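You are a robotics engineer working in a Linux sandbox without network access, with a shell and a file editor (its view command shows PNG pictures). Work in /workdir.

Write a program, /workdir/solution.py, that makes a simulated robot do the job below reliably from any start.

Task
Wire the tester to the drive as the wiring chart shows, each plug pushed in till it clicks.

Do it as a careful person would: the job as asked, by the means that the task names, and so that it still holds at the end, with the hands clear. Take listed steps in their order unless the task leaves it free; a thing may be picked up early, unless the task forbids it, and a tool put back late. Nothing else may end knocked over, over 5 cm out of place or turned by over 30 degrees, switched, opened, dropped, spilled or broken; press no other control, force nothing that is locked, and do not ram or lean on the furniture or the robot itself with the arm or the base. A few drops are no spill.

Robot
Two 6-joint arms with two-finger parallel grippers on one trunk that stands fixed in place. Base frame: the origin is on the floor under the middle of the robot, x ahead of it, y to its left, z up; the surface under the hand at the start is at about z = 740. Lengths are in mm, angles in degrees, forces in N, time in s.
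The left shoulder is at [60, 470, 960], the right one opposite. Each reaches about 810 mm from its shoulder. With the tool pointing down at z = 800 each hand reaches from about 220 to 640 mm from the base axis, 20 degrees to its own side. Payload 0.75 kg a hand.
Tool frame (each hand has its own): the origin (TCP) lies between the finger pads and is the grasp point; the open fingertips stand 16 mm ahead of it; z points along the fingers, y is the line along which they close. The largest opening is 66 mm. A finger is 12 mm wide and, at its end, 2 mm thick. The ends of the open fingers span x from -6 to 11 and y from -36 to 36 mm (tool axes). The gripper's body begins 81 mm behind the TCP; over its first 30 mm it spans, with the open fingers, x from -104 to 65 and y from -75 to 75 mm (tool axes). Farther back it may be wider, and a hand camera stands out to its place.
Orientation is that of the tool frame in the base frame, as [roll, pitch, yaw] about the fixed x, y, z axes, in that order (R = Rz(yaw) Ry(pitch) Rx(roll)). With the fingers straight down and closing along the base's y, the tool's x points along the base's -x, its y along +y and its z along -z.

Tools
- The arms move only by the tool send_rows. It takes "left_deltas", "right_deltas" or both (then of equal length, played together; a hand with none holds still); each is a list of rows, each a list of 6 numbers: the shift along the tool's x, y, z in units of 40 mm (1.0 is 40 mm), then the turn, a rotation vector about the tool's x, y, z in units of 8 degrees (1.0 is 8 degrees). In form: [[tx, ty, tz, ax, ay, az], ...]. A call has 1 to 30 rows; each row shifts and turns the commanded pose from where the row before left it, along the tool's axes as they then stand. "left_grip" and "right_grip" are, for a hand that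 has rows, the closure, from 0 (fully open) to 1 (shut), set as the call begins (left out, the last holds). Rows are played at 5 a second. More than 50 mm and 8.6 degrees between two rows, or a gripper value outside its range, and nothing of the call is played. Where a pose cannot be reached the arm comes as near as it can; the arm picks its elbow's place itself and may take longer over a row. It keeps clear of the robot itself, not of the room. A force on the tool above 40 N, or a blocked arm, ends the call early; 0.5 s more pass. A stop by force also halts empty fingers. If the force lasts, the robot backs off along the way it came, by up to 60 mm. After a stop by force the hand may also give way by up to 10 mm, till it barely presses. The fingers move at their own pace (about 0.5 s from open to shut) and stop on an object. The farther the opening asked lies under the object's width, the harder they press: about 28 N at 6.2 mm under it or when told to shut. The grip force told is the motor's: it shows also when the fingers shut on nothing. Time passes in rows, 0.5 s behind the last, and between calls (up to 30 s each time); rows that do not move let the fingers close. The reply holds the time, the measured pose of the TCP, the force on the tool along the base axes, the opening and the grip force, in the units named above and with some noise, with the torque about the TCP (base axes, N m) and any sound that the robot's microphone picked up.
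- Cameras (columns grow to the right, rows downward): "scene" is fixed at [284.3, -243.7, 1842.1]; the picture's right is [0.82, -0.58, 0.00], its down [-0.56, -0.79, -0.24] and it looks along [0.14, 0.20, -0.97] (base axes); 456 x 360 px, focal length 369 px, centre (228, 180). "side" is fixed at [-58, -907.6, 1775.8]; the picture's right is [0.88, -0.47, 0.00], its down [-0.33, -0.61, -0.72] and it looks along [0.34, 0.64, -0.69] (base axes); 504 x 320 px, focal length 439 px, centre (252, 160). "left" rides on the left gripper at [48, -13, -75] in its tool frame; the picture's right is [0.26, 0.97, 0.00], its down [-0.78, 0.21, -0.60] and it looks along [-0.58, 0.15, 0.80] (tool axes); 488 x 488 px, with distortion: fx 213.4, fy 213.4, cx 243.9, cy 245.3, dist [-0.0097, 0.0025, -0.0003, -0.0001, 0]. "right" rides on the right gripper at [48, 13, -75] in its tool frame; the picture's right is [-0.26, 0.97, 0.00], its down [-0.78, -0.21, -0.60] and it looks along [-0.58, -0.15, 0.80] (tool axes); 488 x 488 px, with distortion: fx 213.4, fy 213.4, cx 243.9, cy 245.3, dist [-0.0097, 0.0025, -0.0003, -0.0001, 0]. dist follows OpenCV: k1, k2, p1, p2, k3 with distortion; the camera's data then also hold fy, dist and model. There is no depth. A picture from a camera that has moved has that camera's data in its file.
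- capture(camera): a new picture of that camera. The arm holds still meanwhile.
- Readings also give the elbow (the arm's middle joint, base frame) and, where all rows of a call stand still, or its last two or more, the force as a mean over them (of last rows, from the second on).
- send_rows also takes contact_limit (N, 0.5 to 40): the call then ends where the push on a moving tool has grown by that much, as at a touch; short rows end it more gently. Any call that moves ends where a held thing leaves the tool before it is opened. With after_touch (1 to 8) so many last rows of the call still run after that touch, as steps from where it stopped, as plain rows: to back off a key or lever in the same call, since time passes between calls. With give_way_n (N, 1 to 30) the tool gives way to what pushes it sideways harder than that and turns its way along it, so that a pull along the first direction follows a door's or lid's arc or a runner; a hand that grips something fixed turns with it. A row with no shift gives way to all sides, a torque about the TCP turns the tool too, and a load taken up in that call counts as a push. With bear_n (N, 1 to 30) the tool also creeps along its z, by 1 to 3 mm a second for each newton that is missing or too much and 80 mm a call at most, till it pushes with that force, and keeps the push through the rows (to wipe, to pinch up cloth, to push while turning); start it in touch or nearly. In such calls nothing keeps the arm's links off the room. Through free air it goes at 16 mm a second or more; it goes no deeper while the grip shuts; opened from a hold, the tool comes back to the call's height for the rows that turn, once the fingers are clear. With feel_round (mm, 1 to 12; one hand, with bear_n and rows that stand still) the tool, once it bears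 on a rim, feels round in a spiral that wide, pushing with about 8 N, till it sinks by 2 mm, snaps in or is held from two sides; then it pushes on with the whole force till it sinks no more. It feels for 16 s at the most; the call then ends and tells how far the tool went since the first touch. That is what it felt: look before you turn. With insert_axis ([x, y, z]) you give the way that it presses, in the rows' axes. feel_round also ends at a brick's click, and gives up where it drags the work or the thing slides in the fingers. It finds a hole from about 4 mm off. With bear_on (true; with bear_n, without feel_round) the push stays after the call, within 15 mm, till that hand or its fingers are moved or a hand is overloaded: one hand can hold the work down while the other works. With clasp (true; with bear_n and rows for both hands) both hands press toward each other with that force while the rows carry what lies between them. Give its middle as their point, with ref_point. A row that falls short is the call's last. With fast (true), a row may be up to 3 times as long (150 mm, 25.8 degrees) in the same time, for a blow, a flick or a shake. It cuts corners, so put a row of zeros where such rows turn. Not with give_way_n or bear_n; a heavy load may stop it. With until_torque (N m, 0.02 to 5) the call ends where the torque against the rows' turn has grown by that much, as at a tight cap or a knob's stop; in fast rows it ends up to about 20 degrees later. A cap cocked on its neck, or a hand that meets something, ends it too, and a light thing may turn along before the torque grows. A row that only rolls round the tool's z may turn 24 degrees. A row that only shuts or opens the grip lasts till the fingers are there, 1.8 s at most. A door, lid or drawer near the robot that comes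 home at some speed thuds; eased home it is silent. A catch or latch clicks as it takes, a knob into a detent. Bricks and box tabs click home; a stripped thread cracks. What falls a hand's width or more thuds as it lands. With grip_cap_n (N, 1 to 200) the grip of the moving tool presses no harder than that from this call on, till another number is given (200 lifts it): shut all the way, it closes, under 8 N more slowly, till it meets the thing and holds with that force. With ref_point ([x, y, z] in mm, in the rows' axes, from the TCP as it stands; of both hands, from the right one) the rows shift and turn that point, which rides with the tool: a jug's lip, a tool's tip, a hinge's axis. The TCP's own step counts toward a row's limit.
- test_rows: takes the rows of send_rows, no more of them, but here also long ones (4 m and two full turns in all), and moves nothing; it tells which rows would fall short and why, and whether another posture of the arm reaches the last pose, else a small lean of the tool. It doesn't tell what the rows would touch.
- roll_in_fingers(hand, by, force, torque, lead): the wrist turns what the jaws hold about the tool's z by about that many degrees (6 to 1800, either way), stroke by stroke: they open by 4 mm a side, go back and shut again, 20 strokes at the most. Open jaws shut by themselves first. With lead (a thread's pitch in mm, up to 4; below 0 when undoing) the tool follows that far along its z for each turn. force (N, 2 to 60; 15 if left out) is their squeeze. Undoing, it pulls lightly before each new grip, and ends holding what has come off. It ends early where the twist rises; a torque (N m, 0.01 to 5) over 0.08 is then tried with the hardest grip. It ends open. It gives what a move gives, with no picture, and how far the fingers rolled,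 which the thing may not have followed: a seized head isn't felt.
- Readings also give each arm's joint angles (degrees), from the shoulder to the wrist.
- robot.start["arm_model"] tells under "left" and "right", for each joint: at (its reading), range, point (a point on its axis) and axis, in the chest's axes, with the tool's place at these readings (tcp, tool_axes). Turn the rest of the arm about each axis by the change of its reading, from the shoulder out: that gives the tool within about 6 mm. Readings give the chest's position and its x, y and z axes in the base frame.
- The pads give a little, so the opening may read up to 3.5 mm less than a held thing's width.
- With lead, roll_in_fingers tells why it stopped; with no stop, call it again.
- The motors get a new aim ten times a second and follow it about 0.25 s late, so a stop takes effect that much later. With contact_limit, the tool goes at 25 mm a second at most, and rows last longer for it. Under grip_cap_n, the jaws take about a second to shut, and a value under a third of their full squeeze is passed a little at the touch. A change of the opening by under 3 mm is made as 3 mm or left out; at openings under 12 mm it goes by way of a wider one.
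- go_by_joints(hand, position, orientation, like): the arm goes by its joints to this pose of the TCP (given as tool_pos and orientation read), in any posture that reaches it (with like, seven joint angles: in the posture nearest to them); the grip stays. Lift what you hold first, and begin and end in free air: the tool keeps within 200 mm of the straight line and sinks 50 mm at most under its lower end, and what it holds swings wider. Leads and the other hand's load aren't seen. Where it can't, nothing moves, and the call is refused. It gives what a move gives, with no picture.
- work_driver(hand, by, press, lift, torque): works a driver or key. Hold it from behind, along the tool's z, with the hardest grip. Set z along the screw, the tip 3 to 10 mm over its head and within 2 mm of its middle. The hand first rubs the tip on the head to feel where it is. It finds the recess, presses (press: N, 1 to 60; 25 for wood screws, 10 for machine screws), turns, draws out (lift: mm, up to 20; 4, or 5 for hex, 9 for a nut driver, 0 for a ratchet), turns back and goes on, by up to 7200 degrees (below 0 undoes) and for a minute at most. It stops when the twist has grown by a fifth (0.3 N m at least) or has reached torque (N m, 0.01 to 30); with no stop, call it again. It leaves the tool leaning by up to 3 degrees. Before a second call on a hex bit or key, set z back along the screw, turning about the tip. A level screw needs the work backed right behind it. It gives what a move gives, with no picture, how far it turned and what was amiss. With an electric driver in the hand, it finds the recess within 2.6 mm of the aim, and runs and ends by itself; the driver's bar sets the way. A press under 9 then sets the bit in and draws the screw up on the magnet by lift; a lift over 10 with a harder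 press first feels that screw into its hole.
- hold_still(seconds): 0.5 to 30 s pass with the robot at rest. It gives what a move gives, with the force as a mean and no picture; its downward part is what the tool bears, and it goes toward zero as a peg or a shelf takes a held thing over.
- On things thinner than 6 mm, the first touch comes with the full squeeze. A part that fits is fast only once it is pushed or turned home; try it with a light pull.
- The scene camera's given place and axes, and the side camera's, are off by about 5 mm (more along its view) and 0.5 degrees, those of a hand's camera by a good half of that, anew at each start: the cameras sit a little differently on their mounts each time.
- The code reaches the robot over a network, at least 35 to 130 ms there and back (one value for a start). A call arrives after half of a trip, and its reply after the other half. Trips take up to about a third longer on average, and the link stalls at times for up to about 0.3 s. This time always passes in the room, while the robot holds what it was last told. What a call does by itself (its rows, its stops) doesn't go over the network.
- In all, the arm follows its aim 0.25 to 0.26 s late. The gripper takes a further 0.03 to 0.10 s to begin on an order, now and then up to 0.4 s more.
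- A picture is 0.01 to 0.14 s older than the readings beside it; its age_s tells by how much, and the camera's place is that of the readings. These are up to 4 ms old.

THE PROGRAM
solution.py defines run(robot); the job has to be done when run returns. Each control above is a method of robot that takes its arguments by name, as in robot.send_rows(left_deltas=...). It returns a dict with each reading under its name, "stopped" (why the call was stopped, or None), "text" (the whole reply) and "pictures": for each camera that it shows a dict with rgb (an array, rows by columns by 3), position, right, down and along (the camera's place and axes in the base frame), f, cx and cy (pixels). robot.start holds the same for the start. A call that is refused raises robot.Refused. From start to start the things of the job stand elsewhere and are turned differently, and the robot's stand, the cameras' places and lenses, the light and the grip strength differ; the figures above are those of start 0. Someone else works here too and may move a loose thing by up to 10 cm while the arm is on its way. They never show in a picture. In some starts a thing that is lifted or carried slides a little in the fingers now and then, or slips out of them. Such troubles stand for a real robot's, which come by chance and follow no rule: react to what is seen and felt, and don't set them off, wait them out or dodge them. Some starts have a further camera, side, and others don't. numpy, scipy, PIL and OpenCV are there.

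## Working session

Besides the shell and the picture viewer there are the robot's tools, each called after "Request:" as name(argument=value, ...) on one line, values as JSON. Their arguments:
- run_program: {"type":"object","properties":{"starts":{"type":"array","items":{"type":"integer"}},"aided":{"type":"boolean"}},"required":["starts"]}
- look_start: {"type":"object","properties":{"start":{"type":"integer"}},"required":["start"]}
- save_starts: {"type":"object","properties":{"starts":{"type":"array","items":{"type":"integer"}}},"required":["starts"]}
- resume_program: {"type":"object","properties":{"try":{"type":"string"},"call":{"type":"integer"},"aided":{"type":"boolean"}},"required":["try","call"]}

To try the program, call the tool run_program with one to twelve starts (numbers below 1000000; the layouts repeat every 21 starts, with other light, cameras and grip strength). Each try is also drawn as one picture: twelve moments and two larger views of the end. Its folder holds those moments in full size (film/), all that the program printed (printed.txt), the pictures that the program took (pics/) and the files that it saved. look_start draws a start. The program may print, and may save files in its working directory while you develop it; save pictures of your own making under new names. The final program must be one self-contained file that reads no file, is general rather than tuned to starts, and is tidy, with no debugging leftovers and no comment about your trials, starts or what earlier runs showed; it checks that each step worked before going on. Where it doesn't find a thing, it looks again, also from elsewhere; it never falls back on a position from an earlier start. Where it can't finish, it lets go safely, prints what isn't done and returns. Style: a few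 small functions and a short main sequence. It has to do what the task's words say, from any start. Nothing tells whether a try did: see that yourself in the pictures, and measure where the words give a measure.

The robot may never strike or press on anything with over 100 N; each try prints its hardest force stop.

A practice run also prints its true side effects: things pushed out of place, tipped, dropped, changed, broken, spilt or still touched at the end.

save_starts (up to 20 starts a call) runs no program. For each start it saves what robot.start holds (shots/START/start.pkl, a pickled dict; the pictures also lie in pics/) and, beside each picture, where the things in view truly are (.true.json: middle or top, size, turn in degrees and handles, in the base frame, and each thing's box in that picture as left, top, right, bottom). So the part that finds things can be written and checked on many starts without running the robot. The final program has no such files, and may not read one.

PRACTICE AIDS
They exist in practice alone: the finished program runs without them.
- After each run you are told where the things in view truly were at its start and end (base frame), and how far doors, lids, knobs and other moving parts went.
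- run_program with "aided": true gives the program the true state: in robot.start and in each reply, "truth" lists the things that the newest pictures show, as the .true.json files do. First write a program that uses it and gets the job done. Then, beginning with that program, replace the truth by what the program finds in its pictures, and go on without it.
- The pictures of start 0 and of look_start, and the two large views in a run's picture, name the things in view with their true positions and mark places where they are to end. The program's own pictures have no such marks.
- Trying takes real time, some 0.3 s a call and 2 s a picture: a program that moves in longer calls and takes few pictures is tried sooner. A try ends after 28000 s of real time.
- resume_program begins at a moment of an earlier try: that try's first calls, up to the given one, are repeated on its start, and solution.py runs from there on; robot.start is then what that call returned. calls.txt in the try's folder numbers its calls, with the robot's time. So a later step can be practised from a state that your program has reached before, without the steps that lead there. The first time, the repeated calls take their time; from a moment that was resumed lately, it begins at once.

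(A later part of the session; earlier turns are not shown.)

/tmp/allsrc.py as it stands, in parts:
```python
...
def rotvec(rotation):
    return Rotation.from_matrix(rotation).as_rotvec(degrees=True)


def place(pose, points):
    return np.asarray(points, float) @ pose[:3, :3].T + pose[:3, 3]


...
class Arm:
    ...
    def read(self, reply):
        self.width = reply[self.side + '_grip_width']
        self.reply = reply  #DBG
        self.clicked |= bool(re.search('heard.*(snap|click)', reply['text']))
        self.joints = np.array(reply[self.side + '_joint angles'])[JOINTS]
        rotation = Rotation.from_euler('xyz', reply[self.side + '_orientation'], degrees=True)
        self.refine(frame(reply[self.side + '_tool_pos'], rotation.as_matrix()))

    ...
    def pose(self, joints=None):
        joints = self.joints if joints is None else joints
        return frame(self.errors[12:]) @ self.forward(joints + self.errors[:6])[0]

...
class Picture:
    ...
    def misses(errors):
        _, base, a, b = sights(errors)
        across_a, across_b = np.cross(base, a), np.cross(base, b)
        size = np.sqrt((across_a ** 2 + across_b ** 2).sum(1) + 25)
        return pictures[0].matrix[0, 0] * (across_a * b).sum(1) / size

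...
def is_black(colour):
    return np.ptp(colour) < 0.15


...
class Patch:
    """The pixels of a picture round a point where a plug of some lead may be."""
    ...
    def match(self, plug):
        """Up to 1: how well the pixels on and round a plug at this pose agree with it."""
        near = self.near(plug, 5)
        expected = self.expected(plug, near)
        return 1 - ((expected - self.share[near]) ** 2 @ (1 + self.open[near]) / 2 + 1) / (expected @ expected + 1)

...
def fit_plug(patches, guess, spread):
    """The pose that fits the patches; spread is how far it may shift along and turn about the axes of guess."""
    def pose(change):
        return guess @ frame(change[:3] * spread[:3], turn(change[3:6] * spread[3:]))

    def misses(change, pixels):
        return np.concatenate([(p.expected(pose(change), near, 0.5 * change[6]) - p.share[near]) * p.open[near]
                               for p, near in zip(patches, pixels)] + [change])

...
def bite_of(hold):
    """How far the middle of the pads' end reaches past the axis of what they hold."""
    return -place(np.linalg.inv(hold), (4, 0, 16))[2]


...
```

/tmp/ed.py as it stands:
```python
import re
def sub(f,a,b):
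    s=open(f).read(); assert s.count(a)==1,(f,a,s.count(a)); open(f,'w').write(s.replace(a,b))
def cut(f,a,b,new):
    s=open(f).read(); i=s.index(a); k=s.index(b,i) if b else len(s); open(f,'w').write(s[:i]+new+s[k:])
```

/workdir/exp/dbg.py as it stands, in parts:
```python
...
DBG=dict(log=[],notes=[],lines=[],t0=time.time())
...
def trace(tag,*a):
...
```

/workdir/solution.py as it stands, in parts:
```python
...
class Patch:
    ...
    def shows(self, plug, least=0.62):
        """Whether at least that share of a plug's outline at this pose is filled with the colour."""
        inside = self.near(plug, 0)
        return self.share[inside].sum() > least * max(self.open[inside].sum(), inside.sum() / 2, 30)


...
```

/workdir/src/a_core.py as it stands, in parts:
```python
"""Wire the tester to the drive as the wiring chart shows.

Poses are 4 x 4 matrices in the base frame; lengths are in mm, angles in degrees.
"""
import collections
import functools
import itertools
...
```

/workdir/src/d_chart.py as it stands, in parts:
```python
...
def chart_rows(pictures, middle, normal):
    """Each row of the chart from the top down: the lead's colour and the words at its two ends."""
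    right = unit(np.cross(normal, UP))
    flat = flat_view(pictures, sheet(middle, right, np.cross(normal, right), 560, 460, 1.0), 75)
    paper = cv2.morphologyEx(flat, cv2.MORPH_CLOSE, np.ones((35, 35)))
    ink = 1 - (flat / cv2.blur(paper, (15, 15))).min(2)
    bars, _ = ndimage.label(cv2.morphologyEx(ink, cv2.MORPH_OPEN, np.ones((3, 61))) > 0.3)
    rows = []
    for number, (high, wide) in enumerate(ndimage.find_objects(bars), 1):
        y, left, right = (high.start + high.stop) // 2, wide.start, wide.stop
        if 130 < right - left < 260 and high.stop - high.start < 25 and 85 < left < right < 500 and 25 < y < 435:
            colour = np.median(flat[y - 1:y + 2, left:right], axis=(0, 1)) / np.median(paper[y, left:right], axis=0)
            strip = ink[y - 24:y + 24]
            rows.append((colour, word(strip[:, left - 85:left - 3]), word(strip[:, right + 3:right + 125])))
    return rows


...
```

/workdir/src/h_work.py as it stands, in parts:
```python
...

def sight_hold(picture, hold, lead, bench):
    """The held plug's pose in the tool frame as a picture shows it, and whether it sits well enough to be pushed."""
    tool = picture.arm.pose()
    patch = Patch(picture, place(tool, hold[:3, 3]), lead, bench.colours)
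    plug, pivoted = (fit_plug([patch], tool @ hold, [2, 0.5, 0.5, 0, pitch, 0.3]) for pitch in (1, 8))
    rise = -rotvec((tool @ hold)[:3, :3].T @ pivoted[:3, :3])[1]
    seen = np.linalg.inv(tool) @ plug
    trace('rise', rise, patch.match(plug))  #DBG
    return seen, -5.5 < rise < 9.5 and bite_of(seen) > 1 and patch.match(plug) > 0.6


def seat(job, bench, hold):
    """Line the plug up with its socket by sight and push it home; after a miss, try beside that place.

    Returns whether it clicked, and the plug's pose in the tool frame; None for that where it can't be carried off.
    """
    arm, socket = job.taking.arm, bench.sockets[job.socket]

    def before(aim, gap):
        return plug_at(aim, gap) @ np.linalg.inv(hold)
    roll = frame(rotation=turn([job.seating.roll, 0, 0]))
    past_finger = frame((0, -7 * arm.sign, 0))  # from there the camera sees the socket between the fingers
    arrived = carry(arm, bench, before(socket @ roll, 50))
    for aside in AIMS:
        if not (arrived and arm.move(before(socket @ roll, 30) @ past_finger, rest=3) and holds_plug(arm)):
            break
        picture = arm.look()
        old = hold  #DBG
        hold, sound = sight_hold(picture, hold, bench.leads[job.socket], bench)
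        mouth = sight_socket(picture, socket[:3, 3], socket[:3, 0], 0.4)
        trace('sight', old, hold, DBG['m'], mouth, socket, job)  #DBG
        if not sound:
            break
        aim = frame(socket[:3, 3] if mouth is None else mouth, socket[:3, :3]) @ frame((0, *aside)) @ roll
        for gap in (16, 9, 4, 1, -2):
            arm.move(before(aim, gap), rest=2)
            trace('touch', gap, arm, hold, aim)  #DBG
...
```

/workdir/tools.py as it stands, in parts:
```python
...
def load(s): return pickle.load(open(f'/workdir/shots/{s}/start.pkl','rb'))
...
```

View /workdir/v/a.png

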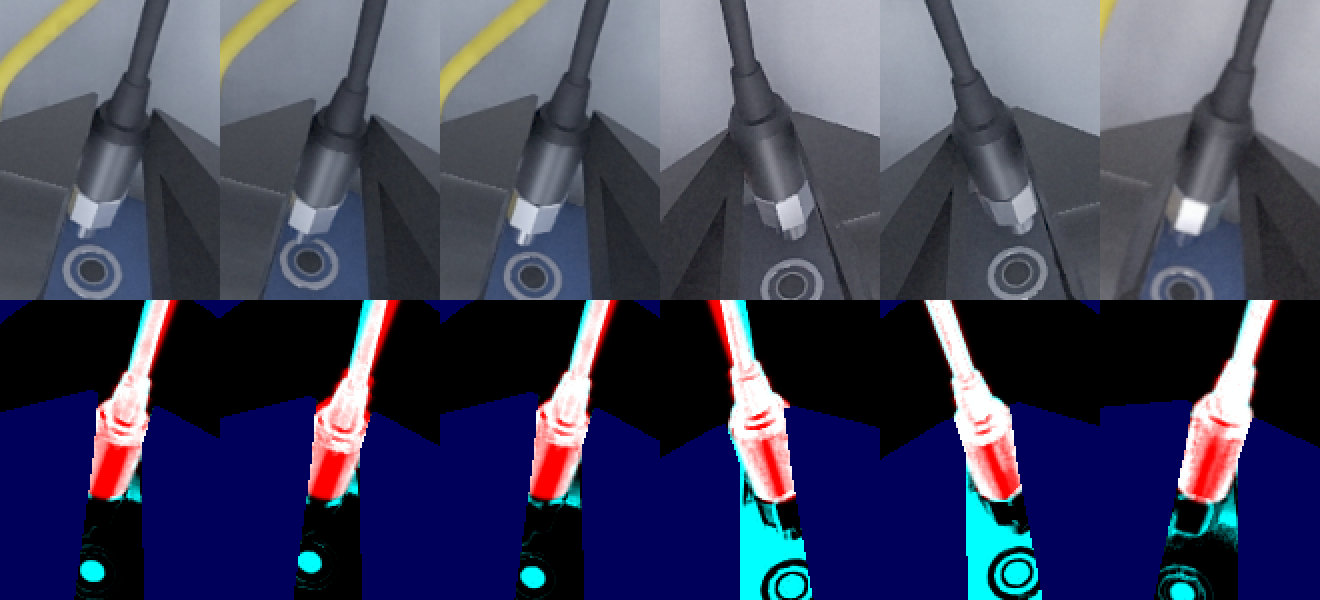

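```bash
cd /workdir; export OMP_NUM_THREADS=1; cat > /tmp/a.py <<'E'
import sys; sys.path.insert(0,'/tmp')
from ed import *
f='src/h_work.py'
cut(f,"def sight_hold(","def seat(",'''def sight_hold(picture, hold, socket, bench):
    """The held plug's pose in the tool frame as a picture shows it, and whether it sits well enough to be pushed."""
    tool, lead = picture.arm.pose(), bench.leads[socket]
    patch = Patch(picture, place(tool, hold[:3, 3]), lead, bench.colours)
    plug, pivoted = (fit_plug([patch], tool @ hold, [2, 0.5, 0.5, 0, pitch, 0.3]) for pitch in (1, 8))
    rise = -rotvec((tool @ hold)[:3, :3].T @ pivoted[:3, :3])[1]
    level = is_black(bench.colours[lead]) or abs(rise - 2) < 7.5 + 2 * bench.misses[socket]  # gloss hides a black one's
    seen = np.linalg.inv(tool) @ plug
    trace('rise', rise, patch.match(plug))  #DBG
    return seen, level and bite_of(seen) > 1 and patch.match(plug) > 0.5


''')
sub(f,"""    level = is_black(bench.colours[lead]) or abs(rise - 2) < 7.5 + 2 * bench.misses[socket]  # gloss hides a black one's
""","""    # On a black plug the gloss hides the outline that would tell the rise.
    level = is_black(bench.colours[lead]) or abs(rise - 2) < 7.5 + 2 * bench.misses[socket]
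""")
sub(f,"sight_hold(picture, hold, bench.leads[job.socket], bench)","sight_hold(picture, hold, job.socket, bench)")
E
python3 /tmp/a.py; ./build; grep -h "hover" runs/02[349]_start*/trace.txt | awk '{print}' | wc -l; python3 - <<'E'
import re,glob,collections
C=collections.Counter(); ex=collections.defaultdict(list)
for d in sorted(glob.glob('runs/02[49]_start*/trace.txt')):
    if 'start61' in d or 'start82' in d: continue
    for j in re.split(r'\n(?=JOB)',open(d).read())[1:]:
        h=j.count('hover'); col=j.split()[3]=='black'
        k=('tow' if 'None None' in j else 'hover1' if h<=1 else 'short' if j.count('short')==3 else 'hover2' if 'grip w' not in j else 'badgrip' if not re.search(r'grip w 1[2-5]',j) else 'relay' if ') None at' in j else 'seated' if 'push True' in j else 'failedpush' if 'push' in j else 'nopush')
        C[k,col]+=1; ex[k].append(d.split('/')[1]+':'+j.split()[2])
print(sorted(C.items())); print({k:v for k,v in ex.items() if k not in('seated','relay')})
E
```

```text
1282 solution.py
827
[(('badgrip', True), 2), (('failedpush', False), 1), (('failedpush', True), 1), (('hover1', True), 2), (('nopush', False), 1), (('nopush', True), 1), (('relay', False), 4), (('relay', True), 2), (('seated', False), 176), (('seated', True), 44), (('short', False), 6), (('tow', True), 8)]
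{'tow': ['024_start58:644', '024_start79:565', '024_start83:563', '024_start83:599', '024_start83:643', '024_start83:687', '029_start103:603', '029_start103:641'], 'short': ['024_start75:156', '024_start76:415', '029_start71:156', '029_start71:241', '029_start74:153', '029_start74:448'], 'nopush': ['024_start76:623', '029_start71:587'], 'failedpush': ['029_start71:689', '029_start77:356'], 'hover1': ['029_start81:530', '029_start81:688'], 'badgrip': ['029_start81:651', '029_start81:718']}
```

```bash
cd /workdir; ./build final; python3 - <<'E'
import ast,re,collections
s=open('solution.py').read(); T=ast.parse(s)
names=collections.Counter(re.findall(r'\w+',s))
for n in ast.walk(T):
    if isinstance(n,(ast.FunctionDef,ast.ClassDef)) and names[n.name]<2: print('unused def',n.name)
    if isinstance(n,ast.FunctionDef):
        L=n.end_lineno-n.lineno+1
        if L>28: print('long',n.name,L)
        st={x.id for x in ast.walk(n) if isinstance(x,ast.Name) and isinstance(x.ctx,ast.Store)}|{a.arg for a in n.args.args}
        ld={x.id for x in ast.walk(n) if isinstance(x,ast.Name) and isinstance(x.ctx,ast.Load)}
        if st-ld-{'_','self'}: print('unused var',n.name,st-ld-{'_'})
    if isinstance(n,ast.Attribute) and isinstance(n.ctx,ast.Store) and names[n.attr]<2: print('attr',n.attr)
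for n in T.body:
    if isinstance(n,ast.Assign) and names[n.targets[0].id]<2: print('const',n.targets[0].id)
print([i+1 for i,l in enumerate(s.splitlines()) if len(l)>120], re.findall(r'DBG|trace|open\(|truth',s))
E
grep -n '#' solution.py | grep -v -- '-----' | cut -c1-170
```

```text
1188 solution.py
long calibrate 33
unused var chart_rows {'number'}
long seat 32
unused def run
[] []
17:TRUNK_X = 172.0  # the front of the robot's own base plate
19:FRICTION = np.array([0.27, 0.62, 0.45, 0.11, 0.13, 0.28])  # how far each joint trails its command
20:STIFFNESS = np.array([1.33, 4.5, 4.1, 1.0, 1.45, 0.5])     # N m for each degree that a joint lags
21:# A finger in the tool frame, level by level: z, front x, back x, inner y and outer y, both from the pad.
85:        self.errors = np.zeros(15)  # joint zeros, camera shift, camera turn, shift of the arm
86:        self.trail = np.zeros(6)    # -1 to 1: on which side of its friction each joint rests
87:        self.clicked = False        # whether a click was heard since this was last reset
306:# Brightness of a socket from its middle outward: hole, lip, lead-in, ring, panel.
487:# Places of the left hand (x, y, z, yaw, tilt); the right hand's are their mirror images about MIRROR_Y.
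494:ELSEWHERE = [(0, 0, 0), (-60, 50, -50), (-15, -45, 30), (-60, -20, -50)]  # shifts of the views when looking again
496:# Room taken by the tester or the drive, round its middle socket: the panel, and what rises behind it.
508:        self.clicked = {}                        # by socket that was tried: whether its plug clicked
509:        self.stuck = {}                          # by socket: the plug that sits in it without being home
510:        self.loose = []                          # the plugs that were last seen on the table
511:        self.put_by = None                       # the socket whose plug the last job laid down
512:        self.failures = []                       # where plugs lay when a job with them failed
513:        self.misses = np.zeros(len(leads), int)  # how many jobs failed, for each socket
514:        self.idle = 0                            # how often no job was found
585:# A plug's pose has its origin in the middle of the coloured barrel and its x axis toward the tip.
587:SEATED = 12.0  # how deep the tip goes into a socket
588:LYING = 7.4  # height of the axis of a plug that lies on the table
590:# What has the lead's colour, as cylinders (from x, to x, radius): barrel, shoulder, boot and cable.
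672:        # 0 where another lead may hide the plug; the black one can't be told from shadows
790:# Leans of the hand: its tilt toward the tip of the plug and its roll round the plug.
793:MIDDLE_X = 340.0  # halfway between the robot and the sockets
794:# The gripper's body in the tool frame (from, to): rail, motor and camera.
798:# A job without a seating only moves the plug to a better place; without a taking, it is drawn there by its lead.
953:CARRY = 85.0      # how high the hand is over the table when it carries a plug
954:AIMS = [(0, 0), (0, 1.5), (0, -1.5), (0, 3), (0, -3), (2, 0), (-2, 0)]  # left and up of the socket's middle
955:MOST_LAG = 6.3    # a joint that lags further counts as blocked
997:    rise, pitch = (0.3, 0.3) if is_black(bench.colours[lead]) else (1, 2)  # a black plug's outline runs into its shadow
1002:    if 15.2 < arm.width < 20:  # a lead beside the plug is caught too: grip above it
1052:    # On a black plug the gloss hides the outline that would tell the rise.
1069:    past_finger = frame((0, -7 * arm.sign, 0))  # from there the camera sees the socket between the fingers
1087:        if entered:  # it jams: it sits askew in the fingers and needs a new grip
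```

```bash
cd /workdir; cat > /tmp/a.py <<'E'
import sys; sys.path.insert(0,'/tmp')
from ed import *
sub('src/d_chart.py',"for number, (high, wide) in enumerate(ndimage.find_objects(bars), 1):","for high, wide in ndimage.find_objects(bars):")
sub('src/a_core.py','''"""Wire the tester to the drive as the wiring chart shows.

''','''"""Wire the tester to the drive as the wiring chart shows.

The hand cameras calibrate the arms, find the sockets and read the chart. Then, round by round, the robot checks the
plugs that are in, looks for the loose ones, and takes the easiest to its socket, where it pushes it till it clicks.

''')
E
python3 /tmp/a.py; ./build final; cp solution.py old/final030.py; cat > exp/verify.py <<'E'
# check the end state printed by a run against the chart: colour per socket from the left, depth and height
import sys,re
WANT=['orange','green','black','yellow','purple','black','orange','purple','green','yellow']
for block in re.split(r'\n(?=start \d+:)',open(sys.argv[1]).read()):
    end=re.search(r'at the end.*',block)[0]
    P=sorted(((c,*map(float,p.split(','))) for c,p in re.findall(r'(\w+) plug middle \[(.*?)\]',end)),key=lambda p:-p[2])
    print(block.split(':')[0],[p[0] for p in P]==WANT,min(p[1] for p in P),max(p[1] for p in P),min(p[3] for p in P),max(p[3] for p in P))
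E
```

```text
1191 solution.py
```

Request:
run_program(starts=[200,201,202,203,204,205,206,207,208,209,210,211])

```text
start 200: the program ran to its end; ended at 1437 s after 784 calls; force stops 0; side effects: none; picture: runs/030_start200/film.png
truly, at the start (base frame, mm): black lead middle [241.0, -93.0, 744.0]; black plug middle [207.0, 212.0, 747.0], turned -173.0 degrees; black plug middle [281.0, -399.0, 748.0], turned -86.0 degrees; purple lead middle [404.0, -320.0, 743.0]; purple plug middle [365.0, -15.0, 747.0], turned -172.0 degrees; purple plug middle [444.0, -625.0, 747.0], turned 7.0 degrees; orange lead middle [291.0, -171.0, 743.0]; orange plug middle [343.0, 130.0, 747.0], turned 170.0 degrees; orange plug middle [232.0, -467.0, 747.0], turned 179.0 degrees; yellow lead middle [469.0, -89.0, 743.0]; yellow plug middle [465.0, 218.0, 747.0], turned -179.0 degrees; yellow plug middle [467.0, -397.0, 747.0], turned -2.0 degrees; green lead middle [455.0, -230.0, 743.0]; green plug middle [453.0, 78.0, 747.0], turned -179.0 degrees; green plug middle [458.0, -538.0, 747.0], turned 0.0 degrees
truly, at the end (base frame, mm): black lead middle [326.0, -169.0, 759.0]; black plug middle [477.0, -30.0, 785.0], turned -90.0 degrees; black plug middle [477.0, -286.0, 785.0], turned -111.0 degrees; purple lead middle [402.0, -300.0, 760.0]; purple plug middle [477.0, -114.0, 785.0], turned 73.0 degrees; purple plug middle [477.0, -370.0, 784.0], turned -142.0 degrees; orange lead middle [348.0, -147.0, 758.0]; orange plug middle [477.0, 54.0, 785.0], turned -90.0 degrees; orange plug middle [477.0, -328.0, 785.0], turned -90.0 degrees; yellow lead middle [384.0, -227.0, 757.0]; yellow plug middle [477.0, -72.0, 784.0], turned -90.0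 degrees; yellow plug middle [477.0, -454.0, 785.0], turned 91.0 degrees; green lead middle [392.0, -213.0, 757.0]; green plug middle [477.0, 12.0, 785.0], turned -91.0 degrees; green plug middle [477.0, -412.0, 785.0], turned 91.0 degrees

start 201: the program ran to its end; ended at 1171 s after 636 calls; force stops 0; side effects: none; picture: runs/030_start201/film.png
truly, at the start (base frame, mm): black lead middle [305.0, -177.0, 743.0]; black plug middle [282.0, 123.0, 747.0], turned -12.0 degrees; black plug middle [329.0, -482.0, 747.0], turned -174.0 degrees; purple lead middle [300.0, 16.0, 744.0]; purple plug middle [338.0, 320.0, 747.0], turned 172.0 degrees; purple plug middle [253.0, -286.0, 747.0], turned -6.0 degrees; orange lead middle [475.0, -214.0, 743.0]; orange plug middle [509.0, 92.0, 747.0], turned 174.0 degrees; orange plug middle [441.0, -519.0, 747.0], turned -6.0 degrees; yellow lead middle [454.0, -102.0, 743.0]; yellow plug middle [449.0, 206.0, 747.0], turned -178.0 degrees; yellow plug middle [460.0, -409.0, 748.0], turned -93.0 degrees; green lead middle [399.0, 10.0, 743.0]; green plug middle [425.0, 317.0, 747.0], turned 176.0 degrees; green plug middle [373.0, -296.0, 747.0], turned -5.0 degrees
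truly, at the end (base frame, mm): black lead middle [387.0, -93.0, 758.0]; black plug middle [527.0, 69.0, 785.0], turned 91.0 degrees; black plug middle [527.0, -186.0, 785.0], turned -88.0 degrees; purple lead middle [439.0, -81.0, 768.0]; purple plug middle [527.0, -14.0, 786.0], turned 90.0 degrees; purple plug middle [527.0, -270.0, 785.0], turned -90.0 degrees; orange lead middle [441.0, -57.0, 756.0]; orange plug middle [527.0, 154.0, 785.0], turned 92.0 degrees; orange plug middle [527.0, -228.0, 785.0], turned -91.0 degrees; yellow lead middle [420.0, -134.0, 758.0]; yellow plug middle [527.0, 28.0, 785.0], turned -89.0 degrees; yellow plug middle [527.0, -354.0, 785.0], turned 86.0 degrees; green lead middle [422.0, -89.0, 756.0]; green plug middle [527.0, 112.0, 785.0], turned -117.0 degrees; green plug middle [527.0, -312.0, 785.0], turned 95.0 degrees

start 202: the program ran to its end; ended at 2692 s after 1504 calls; force stops 0; side effects: none; picture: runs/030_start202/film.png
truly, at the start (base frame, mm): black lead middle [223.0, -153.0, 743.0]; black plug middle [231.0, 155.0, 747.0], turned 180.0 degrees; black plug middle [215.0, -460.0, 747.0], turned 179.0 degrees; purple lead middle [353.0, -217.0, 743.0]; purple plug middle [296.0, 85.0, 747.0], turned -163.0 degrees; purple plug middle [404.0, -521.0, 747.0], turned 10.0 degrees; orange lead middle [303.0, -43.0, 743.0]; orange plug middle [273.0, 263.0, 747.0], turned -174.0 degrees; orange plug middle [333.0, -349.0, 747.0], turned 5.0 degrees; yellow lead middle [376.0, -38.0, 744.0]; yellow plug middle [419.0, 263.0, 747.0], turned 176.0 degrees; yellow plug middle [246.0, -304.0, 747.0], turned -49.0 degrees; green lead middle [460.0, -116.0, 743.0]; green plug middle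 [496.0, 188.0, 747.0], turned 166.0 degrees; green plug middle [426.0, -421.0, 747.0], turned -8.0 degrees
truly, at the end (base frame, mm): black lead middle [330.0, -149.0, 761.0]; black plug middle [456.0, 45.0, 749.0], turned -53.0 degrees; black plug middle [477.0, -236.0, 785.0], turned -89.0 degrees; purple lead middle [370.0, -212.0, 758.0]; purple plug middle [477.0, -64.0, 785.0], turned -69.0 degrees; purple plug middle [477.0, -320.0, 785.0], turned 85.0 degrees; orange lead middle [358.0, -90.0, 759.0]; orange plug middle [477.0, 104.0, 785.0], turned -95.0 degrees; orange plug middle [477.0, -278.0, 785.0], turned 93.0 degrees; yellow lead middle [364.0, -188.0, 761.0]; yellow plug middle [477.0, -22.0, 785.0], turned -89.0 degrees; yellow plug middle [477.0, -404.0, 785.0], turned -90.0 degrees; green lead middle [366.0, -149.0, 756.0]; green plug middle [477.0, 62.0, 785.0], turned 89.0 degrees; green plug middle [477.0, -362.0, 785.0], turned 96.0 degrees
Not done: socket 3 from the left on the tester has no plug.

start 203: the program ran to its end; ended at 1175 s after 649 calls; force stops 0; side effects: none; picture: runs/030_start203/film.png
truly, at the start (base frame, mm): black lead middle [284.0, -9.0, 743.0]; black plug middle [242.0, 295.0, 747.0], turned -171.0 degrees; black plug middle [327.0, -314.0, 747.0], turned -172.0 degrees; purple lead middle [442.0, -250.0, 743.0]; purple plug middle [463.0, 57.0, 747.0], turned 177.0 degrees; purple plug middle [421.0, -556.0, 747.0], turned -4.0 degrees; orange lead middle [407.0, -139.0, 743.0]; orange plug middle [413.0, 168.0, 747.0], turned 179.0 degrees; orange plug middle [401.0, -446.0, 747.0], turned -2.0 degrees; yellow lead middle [511.0, -39.0, 743.0]; yellow plug middle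 [512.0, 269.0, 747.0], turned -180.0 degrees; yellow plug middle [511.0, -346.0, 747.0], turned 0.0 degrees; green lead middle [488.0, -143.0, 743.0]; green plug middle [480.0, 164.0, 747.0], turned -178.0 degrees; green plug middle [496.0, -451.0, 747.0], turned 1.0 degrees
truly, at the end (base frame, mm): black lead middle [389.0, -148.0, 761.0]; black plug middle [527.0, 19.0, 786.0], turned -91.0 degrees; black plug middle [527.0, -236.0, 785.0], turned -95.0 degrees; purple lead middle [444.0, -234.0, 760.0]; purple plug middle [527.0, -64.0, 785.0], turned -90.0 degrees; purple plug middle [527.0, -320.0, 785.0], turned -94.0 degrees; orange lead middle [412.0, -106.0, 757.0]; orange plug middle [527.0, 104.0, 785.0], turned -99.0 degrees; orange plug middle [527.0, -278.0, 785.0], turned -93.0 degrees; yellow lead middle [416.0, -204.0, 757.0]; yellow plug middle [527.0, -22.0, 785.0], turned -90.0 degrees; yellow plug middle [527.0, -404.0, 785.0], turned 87.0 degrees; green lead middle [431.0, -138.0, 757.0]; green plug middle [527.0, 62.0, 786.0], turned -137.0 degrees; green plug middle [527.0, -362.0, 785.0], turned 91.0 degrees

start 204: the program ran to its end; ended at 1114 s after 602 calls; force stops 0; side effects: none; picture: runs/030_start204/film.png
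truly, at the start (base frame, mm): black lead middle [295.0, -16.0, 743.0]; black plug middle [312.0, 290.0, 747.0], turned 177.0 degrees; black plug middle [277.0, -322.0, 747.0], turned -179.0 degrees; purple lead middle [273.0, -28.0, 744.0]; purple plug middle [240.0, 271.0, 747.0], turned -171.0 degrees; purple plug middle [322.0, -325.0, 747.0], turned -7.0 degrees; orange lead middle [427.0, -23.0, 744.0]; orange plug middle [462.0, 281.0, 747.0], turned 173.0 degrees; orange plug middle [366.0, -322.0, 747.0], turned -10.0 degrees; yellow lead middle [407.0, -79.0, 743.0]; yellow plug middle [412.0, 226.0, 747.0], turned 179.0 degrees; yellow plug middle [402.0, -384.0, 747.0], turned -2.0 degrees; green lead middle [469.0, -154.0, 743.0]; green plug middle [467.0, 153.0, 747.0], turned -179.0 degrees; green plug middle [471.0, -462.0, 747.0], turned 0.0 degrees; wiring chart middle [761.0, -75.0, 913.0], turned -87.0 degrees
truly, at the end (base frame, mm): black lead middle [338.0, -36.0, 756.0]; black plug middle [477.0, 70.0, 785.0], turned 45.0 degrees; black plug middle [477.0, -186.0, 785.0], turned -82.0 degrees; purple lead middle [348.0, -95.0, 759.0]; purple plug middle [477.0, -14.0, 785.0], turned -90.0 degrees; purple plug middle [477.0, -270.0, 785.0], turned -85.0 degrees; orange lead middle [391.0, -53.0, 756.0]; orange plug middle [477.0, 153.0, 785.0], turned -109.0 degrees; orange plug middle [477.0, -228.0, 785.0], turned -90.0 degrees; yellow lead middle [388.0, -121.0, 759.0]; yellow plug middle [477.0, 28.0, 785.0], turned -95.0 degrees; yellow plug middle [477.0, -354.0, 785.0], turned -91.0 degrees; green lead middle [401.0, -108.0, 754.0]; green plug middle [477.0, 112.0, 785.0], turned 92.0 degrees; green plug middle [477.0, -312.0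, 785.0], turned 85.0 degrees

start 205: the program ran to its end; ended at 1232 s after 658 calls; force stops 0; side effects: none; picture: runs/030_start205/film.png
truly, at the start (base frame, mm): black lead middle [298.0, 28.0, 744.0]; black plug middle [380.0, 316.0, 747.0], turned -10.0 degrees; black plug middle [181.0, -239.0, 748.0], turned 175.0 degrees; purple lead middle [278.0, -69.0, 743.0]; purple plug middle [283.0, 238.0, 747.0], turned 180.0 degrees; purple plug middle [274.0, -377.0, 747.0], turned -3.0 degrees; orange lead middle [339.0, -165.0, 744.0]; orange plug middle [255.0, 127.0, 748.0], turned -65.0 degrees; orange plug middle [367.0, -470.0, 747.0], turned 3.0 degrees; yellow lead middle [401.0, -97.0, 743.0]; yellow plug middle [395.0, 210.0, 747.0], turned -179.0 degrees; yellow plug middle [406.0, -405.0, 747.0], turned 1.0 degrees; green lead middle [472.0, -156.0, 743.0]; green plug middle [466.0, 151.0, 747.0], turned -178.0 degrees; green plug middle [479.0, -463.0, 747.0], turned 1.0 degrees
truly, at the end (base frame, mm): black lead middle [356.0, 0.0, 761.0]; black plug middle [477.0, 70.0, 785.0], turned 85.0 degrees; black plug middle [477.0, -186.0, 785.0], turned -90.0 degrees; purple lead middle [340.0, -109.0, 757.0]; purple plug middle [477.0, -14.0, 785.0], turned -86.0 degrees; purple plug middle [477.0, -270.0, 785.0], turned -91.0 degrees; orange lead middle [360.0, -55.0, 763.0]; orange plug middle [477.0, 154.0, 785.0], turned -91.0 degrees; orange plug middle [477.0, -228.0, 785.0], turned 54.0 degrees; yellow lead middle [385.0, -140.0, 756.0]; yellow plug middle [477.0, 28.0, 785.0], turned 147.0 degrees; yellow plug middle [477.0, -354.0, 785.0], turned 65.0 degrees; green lead middle [398.0, -107.0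, 754.0]; green plug middle [477.0, 112.0, 785.0], turned 90.0 degrees; green plug middle [476.0, -312.0, 785.0], turned 90.0 degrees

start 206: the program ran to its end; ended at 1245 s after 658 calls; force stops 0; side effects: none; picture: runs/030_start206/film.png
truly, at the start (base frame, mm): black lead middle [280.0, -160.0, 743.0]; black plug middle [319.0, 139.0, 747.0], turned -177.0 degrees; black plug middle [252.0, -463.0, 747.0], turned 180.0 degrees; purple lead middle [325.0, -58.0, 744.0]; purple plug middle [319.0, 238.0, 747.0], turned 170.0 degrees; purple plug middle [292.0, -348.0, 747.0], turned -22.0 degrees; orange lead middle [459.0, -244.0, 743.0]; orange plug middle [403.0, 58.0, 747.0], turned -169.0 degrees; orange plug middle [515.0, -547.0, 747.0], turned 10.0 degrees; yellow lead middle [364.0, -108.0, 743.0]; yellow plug middle [354.0, 199.0, 747.0], turned -178.0 degrees; yellow plug middle [373.0, -415.0, 747.0], turned 1.0 degrees; green lead middle [485.0, -89.0, 743.0]; green plug middle [472.0, 219.0, 747.0], turned -177.0 degrees; green plug middle [498.0, -396.0, 747.0], turned 1.0 degrees
truly, at the end (base frame, mm): black lead middle [381.0, -139.0, 758.0]; black plug middle [527.0, 20.0, 785.0], turned -86.0 degrees; black plug middle [527.0, -236.0, 784.0], turned -101.0 degrees; purple lead middle [376.0, -188.0, 759.0]; purple plug middle [527.0, -63.0, 785.0], turned -94.0 degrees; purple plug middle [527.0, -320.0, 785.0], turned -90.0 degrees; orange lead middle [434.0, -110.0, 760.0]; orange plug middle [527.0, 104.0, 785.0], turned -89.0 degrees; orange plug middle [527.0, -279.0, 786.0], turned -37.0 degrees; yellow lead middle [414.0, -195.0, 757.0]; yellow plug middle [527.0, -22.0, 786.0], turned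 -97.0 degrees; yellow plug middle [527.0, -404.0, 785.0], turned 83.0 degrees; green lead middle [442.0, -134.0, 755.0]; green plug middle [527.0, 62.0, 785.0], turned -84.0 degrees; green plug middle [527.0, -362.0, 785.0], turned 81.0 degrees

start 207: the program ran to its end; ended at 1246 s after 693 calls; force stops 0; side effects: none; picture: runs/030_start207/film.png
truly, at the start (base frame, mm): black lead middle [235.0, -83.0, 744.0]; black plug middle [203.0, 219.0, 747.0], turned -177.0 degrees; black plug middle [243.0, -378.0, 748.0], turned -117.0 degrees; purple lead middle [268.0, -135.0, 743.0]; purple plug middle [279.0, 167.0, 747.0], turned -9.0 degrees; purple plug middle [196.0, -423.0, 747.0], turned -34.0 degrees; orange lead middle [405.0, -50.0, 743.0]; orange plug middle [459.0, 251.0, 747.0], turned 171.0 degrees; orange plug middle [351.0, -350.0, 747.0], turned -177.0 degrees; yellow lead middle [384.0, -74.0, 744.0]; yellow plug middle [360.0, 232.0, 747.0], turned -176.0 degrees; yellow plug middle [403.0, -381.0, 747.0], turned -1.0 degrees; green lead middle [461.0, -148.0, 743.0]; green plug middle [482.0, 157.0, 747.0], turned 168.0 degrees; green plug middle [470.0, -455.0, 747.0], turned 1.0 degrees; wiring chart middle [766.0, -47.0, 913.0], turned -87.0 degrees
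truly, at the end (base frame, mm): black lead middle [325.0, -113.0, 759.0]; black plug middle [477.0, 20.0, 785.0], turned 5.0 degrees; black plug middle [477.0, -236.0, 785.0], turned -93.0 degrees; purple lead middle [333.0, -166.0, 760.0]; purple plug middle [477.0, -64.0, 785.0], turned -90.0 degrees; purple plug middle [477.0, -320.0, 786.0], turned 86.0 degrees; orange lead middle [357.0, -75.0, 755.0]; orange plug middle [477.0, 104.0, 784.0], turned -74.0 degrees; orange plug middle [477.0, -278.0, 784.0], turned 108.0 degrees; yellow lead middle [365.0, -181.0, 756.0]; yellow plug middle [477.0, -22.0, 785.0], turned -90.0 degrees; yellow plug middle [477.0, -403.0, 785.0], turned -108.0 degrees; green lead middle [413.0, -162.0, 753.0]; green plug middle [477.0, 62.0, 785.0], turned 89.0 degrees; green plug middle [477.0, -363.0, 785.0], turned 92.0 degrees

start 208: the program ran to its end; ended at 1255 s after 680 calls; force stops 0; side effects: none; picture: runs/030_start208/film.png
truly, at the start (base frame, mm): black lead middle [205.0, 16.0, 743.0]; black plug middle [229.0, 323.0, 747.0], turned 176.0 degrees; black plug middle [181.0, -290.0, 747.0], turned 176.0 degrees; purple lead middle [288.0, -101.0, 743.0]; purple plug middle [273.0, 206.0, 747.0], turned -177.0 degrees; purple plug middle [303.0, -408.0, 747.0], turned 2.0 degrees; orange lead middle [338.0, -141.0, 743.0]; orange plug middle [333.0, 166.0, 747.0], turned -179.0 degrees; orange plug middle [343.0, -449.0, 747.0], turned 1.0 degrees; yellow lead middle [433.0, -9.0, 743.0]; yellow plug middle [471.0, 292.0, 747.0], turned 175.0 degrees; yellow plug middle [388.0, -306.0, 747.0], turned -1.0 degrees; green lead middle [432.0, -152.0, 744.0]; green plug middle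 [418.0, 155.0, 747.0], turned 2.0 degrees; green plug middle [447.0, -459.0, 747.0], turned -98.0 degrees; wiring chart middle [784.0, -96.0, 913.0], turned -91.0 degrees
truly, at the end (base frame, mm): black lead middle [338.0, -29.0, 760.0]; black plug middle [477.0, 70.0, 785.0], turned -89.0 degrees; black plug middle [477.0, -186.0, 785.0], turned 170.0 degrees; purple lead middle [328.0, -128.0, 758.0]; purple plug middle [477.0, -14.0, 785.0], turned -89.0 degrees; purple plug middle [477.0, -270.0, 785.0], turned -97.0 degrees; orange lead middle [360.0, -53.0, 756.0]; orange plug middle [477.0, 154.0, 785.0], turned 96.0 degrees; orange plug middle [477.0, -228.0, 784.0], turned -102.0 degrees; yellow lead middle [395.0, -132.0, 757.0]; yellow plug middle [477.0, 28.0, 785.0], turned -87.0 degrees; yellow plug middle [477.0, -354.0, 785.0], turned -80.0 degrees; green lead middle [391.0, -107.0, 756.0]; green plug middle [477.0, 112.0, 785.0], turned 90.0 degrees; green plug middle [477.0, -312.0, 785.0], turned 90.0 degrees

start 209: the program ran to its end; ended at 1202 s after 657 calls; force stops 0; side effects: none; picture: runs/030_start209/film.png
truly, at the start (base frame, mm): black lead middle [224.0, -100.0, 743.0]; black plug middle [255.0, 205.0, 747.0], turned 175.0 degrees; black plug middle [192.0, -406.0, 747.0], turned 175.0 degrees; purple lead middle [308.0, -144.0, 743.0]; purple plug middle [302.0, 163.0, 747.0], turned -178.0 degrees; purple plug middle [314.0, -452.0, 747.0], turned 1.0 degrees; orange lead middle [359.0, -61.0, 743.0]; orange plug middle [349.0, 246.0, 747.0], turned -178.0 degrees; orange plug middle [370.0, -368.0, 747.0], turned 2.0 degrees; yellow lead middle [402.0, -112.0, 743.0]; yellow plug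 middle [401.0, 196.0, 747.0], turned -179.0 degrees; yellow plug middle [403.0, -419.0, 747.0], turned 0.0 degrees; green lead middle [469.0, -84.0, 743.0]; green plug middle [472.0, 224.0, 747.0], turned 180.0 degrees; green plug middle [465.0, -391.0, 747.0], turned -1.0 degrees; wiring chart middle [771.0, -50.0, 913.0], turned -88.0 degrees
truly, at the end (base frame, mm): black lead middle [337.0, -83.0, 762.0]; black plug middle [477.0, 20.0, 785.0], turned -93.0 degrees; black plug middle [477.0, -236.0, 785.0], turned -90.0 degrees; purple lead middle [327.0, -192.0, 758.0]; purple plug middle [477.0, -63.0, 785.0], turned -93.0 degrees; purple plug middle [477.0, -320.0, 785.0], turned 104.0 degrees; orange lead middle [355.0, -84.0, 757.0]; orange plug middle [477.0, 104.0, 785.0], turned -66.0 degrees; orange plug middle [477.0, -278.0, 785.0], turned 80.0 degrees; yellow lead middle [384.0, -196.0, 757.0]; yellow plug middle [477.0, -22.0, 786.0], turned -95.0 degrees; yellow plug middle [477.0, -404.0, 786.0], turned 71.0 degrees; green lead middle [370.0, -151.0, 757.0]; green plug middle [477.0, 62.0, 785.0], turned 93.0 degrees; green plug middle [477.0, -362.0, 785.0], turned 92.0 degrees

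start 210: the program ran to its end; ended at 1159 s after 624 calls; force stops 0; side effects: none; picture: runs/030_start210/film.png
truly, at the start (base frame, mm): black lead middle [236.0, 20.0, 743.0]; black plug middle [239.0, 327.0, 747.0], turned -180.0 degrees; black plug middle [233.0, -288.0, 747.0], turned 180.0 degrees; purple lead middle [356.0, -129.0, 743.0]; purple plug middle [363.0, 178.0, 747.0], turned 179.0 degrees; purple plug middle [350.0, -437.0, 747.0], turned -2.0 degrees; orange lead middle [398.0, -108.0, 743.0]; orange plug middle [398.0, 200.0, 747.0], turned -180.0 degrees; orange plug middle [398.0, -415.0, 747.0], turned 0.0 degrees; yellow lead middle [451.0, -27.0, 743.0]; yellow plug middle [461.0, 280.0, 747.0], turned 179.0 degrees; yellow plug middle [441.0, -334.0, 747.0], turned -2.0 degrees; green lead middle [480.0, -101.0, 743.0]; green plug middle [490.0, 207.0, 747.0], turned 179.0 degrees; green plug middle [470.0, -408.0, 747.0], turned -2.0 degrees
truly, at the end (base frame, mm): black lead middle [375.0, -9.0, 759.0]; black plug middle [527.0, 120.0, 784.0], turned -89.0 degrees; black plug middle [527.0, -136.0, 785.0], turned -90.0 degrees; purple lead middle [381.0, -80.0, 757.0]; purple plug middle [527.0, 36.0, 785.0], turned -90.0 degrees; purple plug middle [527.0, -220.0, 785.0], turned -83.0 degrees; orange lead middle [425.0, -21.0, 757.0]; orange plug middle [527.0, 203.0, 785.0], turned -79.0 degrees; orange plug middle [527.0, -178.0, 785.0], turned 82.0 degrees; yellow lead middle [404.0, -90.0, 759.0]; yellow plug middle [527.0, 78.0, 785.0], turned -78.0 degrees; yellow plug middle [527.0, -304.0, 785.0], turned 84.0 degrees; green lead middle [448.0, -76.0, 756.0]; green plug middle [527.0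, 162.0, 784.0], turned -91.0 degrees; green plug middle [527.0, -262.0, 785.0], turned 88.0 degrees

start 211: the program ran to its end; ended at 1214 s after 704 calls; force stops 0; side effects: none; picture: runs/030_start211/film.png
truly, at the start (base frame, mm): black lead middle [225.0, -228.0, 743.0]; black plug middle [208.0, 79.0, 747.0], turned -176.0 degrees; black plug middle [242.0, -535.0, 747.0], turned -176.0 degrees; purple lead middle [339.0, -109.0, 743.0]; purple plug middle [366.0, 197.0, 747.0], turned 177.0 degrees; purple plug middle [316.0, -416.0, 747.0], turned -5.0 degrees; orange lead middle [373.0, -279.0, 744.0]; orange plug middle [470.0, 3.0, 752.0], turned 136.0 degrees; orange plug middle [355.0, -584.0, 747.0], turned 0.0 degrees; yellow lead middle [402.0, -249.0, 743.0]; yellow plug middle [410.0, 59.0, 747.0], turned 179.0 degrees; yellow plug middle [394.0, -556.0, 747.0], turned -2.0 degrees; green lead middle [471.0, -114.0, 743.0]; green plug middle [471.0, 193.0, 747.0], turned -179.0 degrees; green plug middle [471.0, -422.0, 747.0], turned -1.0 degrees
truly, at the end (base frame, mm): black lead middle [325.0, -166.0, 761.0]; black plug middle [477.0, -30.0, 784.0], turned -88.0 degrees; black plug middle [477.0, -286.0, 785.0], turned -85.0 degrees; purple lead middle [344.0, -198.0, 757.0]; purple plug middle [477.0, -113.0, 785.0], turned -92.0 degrees; purple plug middle [477.0, -370.0, 785.0], turned 98.0 degrees; orange lead middle [377.0, -178.0, 758.0]; orange plug middle [477.0, 53.0, 785.0], turned -90.0 degrees; orange plug middle [477.0, -328.0, 785.0], turned -87.0 degrees; yellow lead middle [389.0, -246.0, 756.0]; yellow plug middle [477.0, -72.0, 785.0], turned 104.0 degrees; yellow plug middle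 [476.0, -454.0, 784.0], turned 132.0 degrees; green lead middle [398.0, -189.0, 754.0]; green plug middle [477.0, 12.0, 785.0], turned 96.0 degrees; green plug middle [477.0, -412.0, 784.0], turned 95.0 degrees
```

```bash
cd /workdir; ls runs/030_start202 runs/030_start202/film; ls runs/030_start202/pics | wc -l; ls runs/030_start202/pics | head -5; head -3 runs/030_start202/calls.txt; grep -v "send_rows$\|capture$" runs/030_start202/calls.txt | head -20
```

```text
runs/030_start202:
calls.txt
film
film.png
pics
printed.txt
solution.py

runs/030_start202/film:
00_0s.png
01_53s.png
02_118s.png
03_211s.png
04_390s.png
05_615s.png
06_959s.png
07_1189s.png
08_1464s.png
09_1804s.png
10_2222s.png
11_2692s.png
1014
000_left.json
000_left.png
000_right.json
000_right.png
000_scene.json
1 3.6 s send_rows
2 5.4 s send_rows
3 7.3 s send_rows
```

View /workdir/runs/030_start202/film.png

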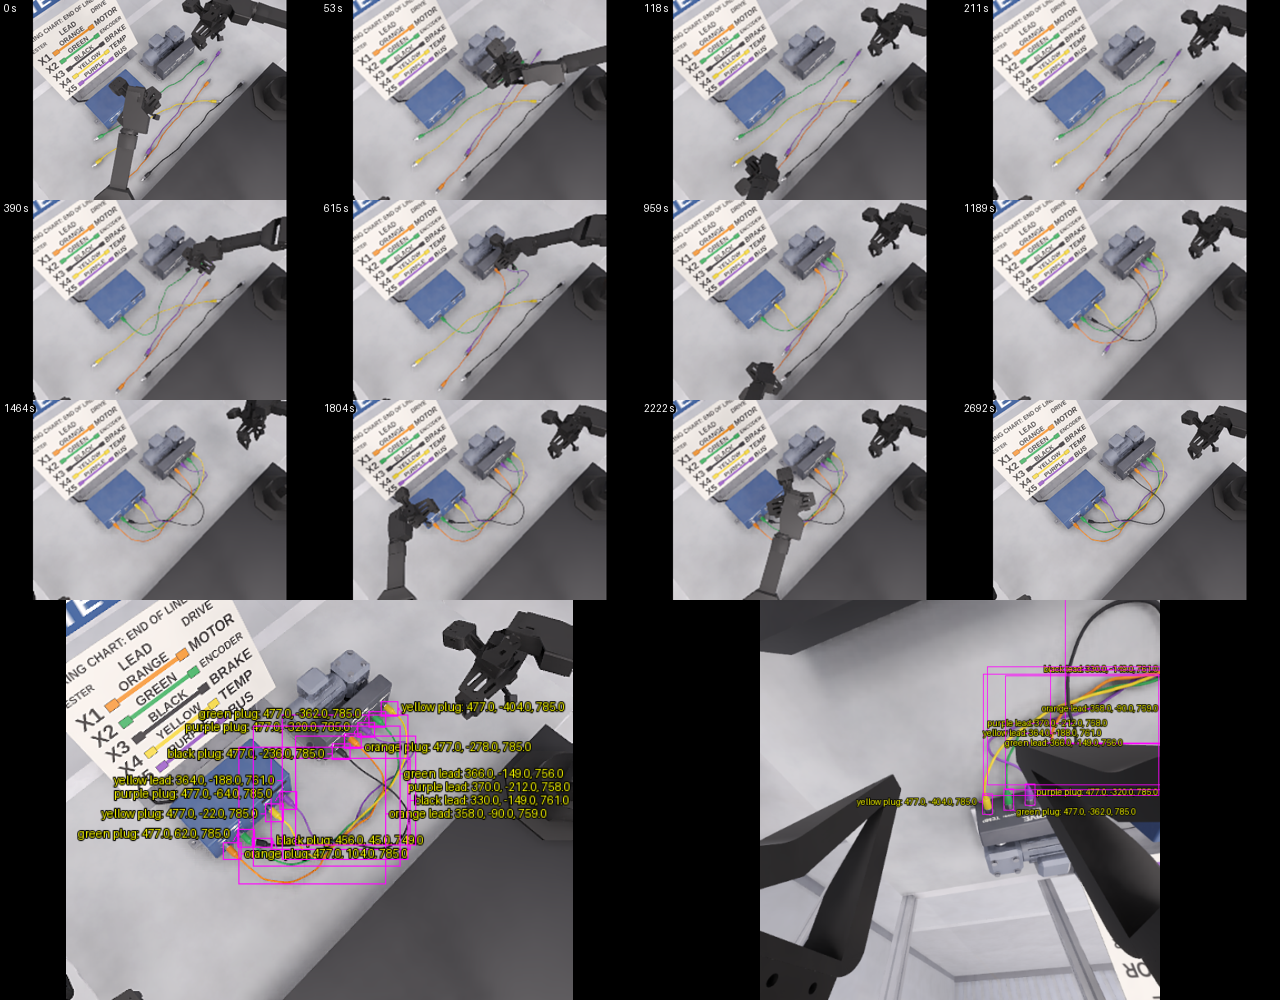

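```bash
cd /workdir; ./build; rm -f v/a.png; python3 - <<'E'
import glob,json,cv2,numpy as np
L=[l.split() for l in open('runs/030_start202/calls.txt')]
caps=[(int(l[0]),float(l[1])) for l in L if l[-1]=='capture']
fs=sorted(f for f in glob.glob('runs/030_start202/pics/*.png') if '/000_' not in f)
print(len(caps),len(fs),fs[:3])
sel=[]
for (c,t),f in zip(caps,fs):
    j=json.load(open(f[:-4]+'.json'))
    if 1000<t<1200 and j['position'][2]<950: sel.append(f); print(c,t,f[-14:],np.round(j['position']))
ims=[cv2.resize(cv2.imread(f)[90:450,64:424],None,fx=0.9,fy=0.9) for f in sel[:12]]
ims+=[ims[0]*0]*(-len(ims)%4)
cv2.imwrite('v/a.png',np.vstack([np.hstack(ims[k:k+4]) for k in range(0,len(ims),4)]))
E
```

```text
1285 solution.py
503 503 ['runs/030_start202/pics/005_left.png', 'runs/030_start202/pics/007_left.png', 'runs/030_start202/pics/010_left.png']
546 1004.0 1320_right.png [ 451. -339.  876.]
548 1006.5 /1326_left.png [444. 130. 944.]
561 1025.6 s/133_left.png [367. 142. 872.]
593 1087.5 1350_right.png [ 344. -159.  886.]
596 1092.2 /1356_left.png [440. 128. 945.]
600 1097.2 s/135_left.png [367. 104. 881.]
636 1157.2 s/137_left.png [367.  65. 879.]
654 1185.0 /1382_left.png [442. 129. 950.]
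```

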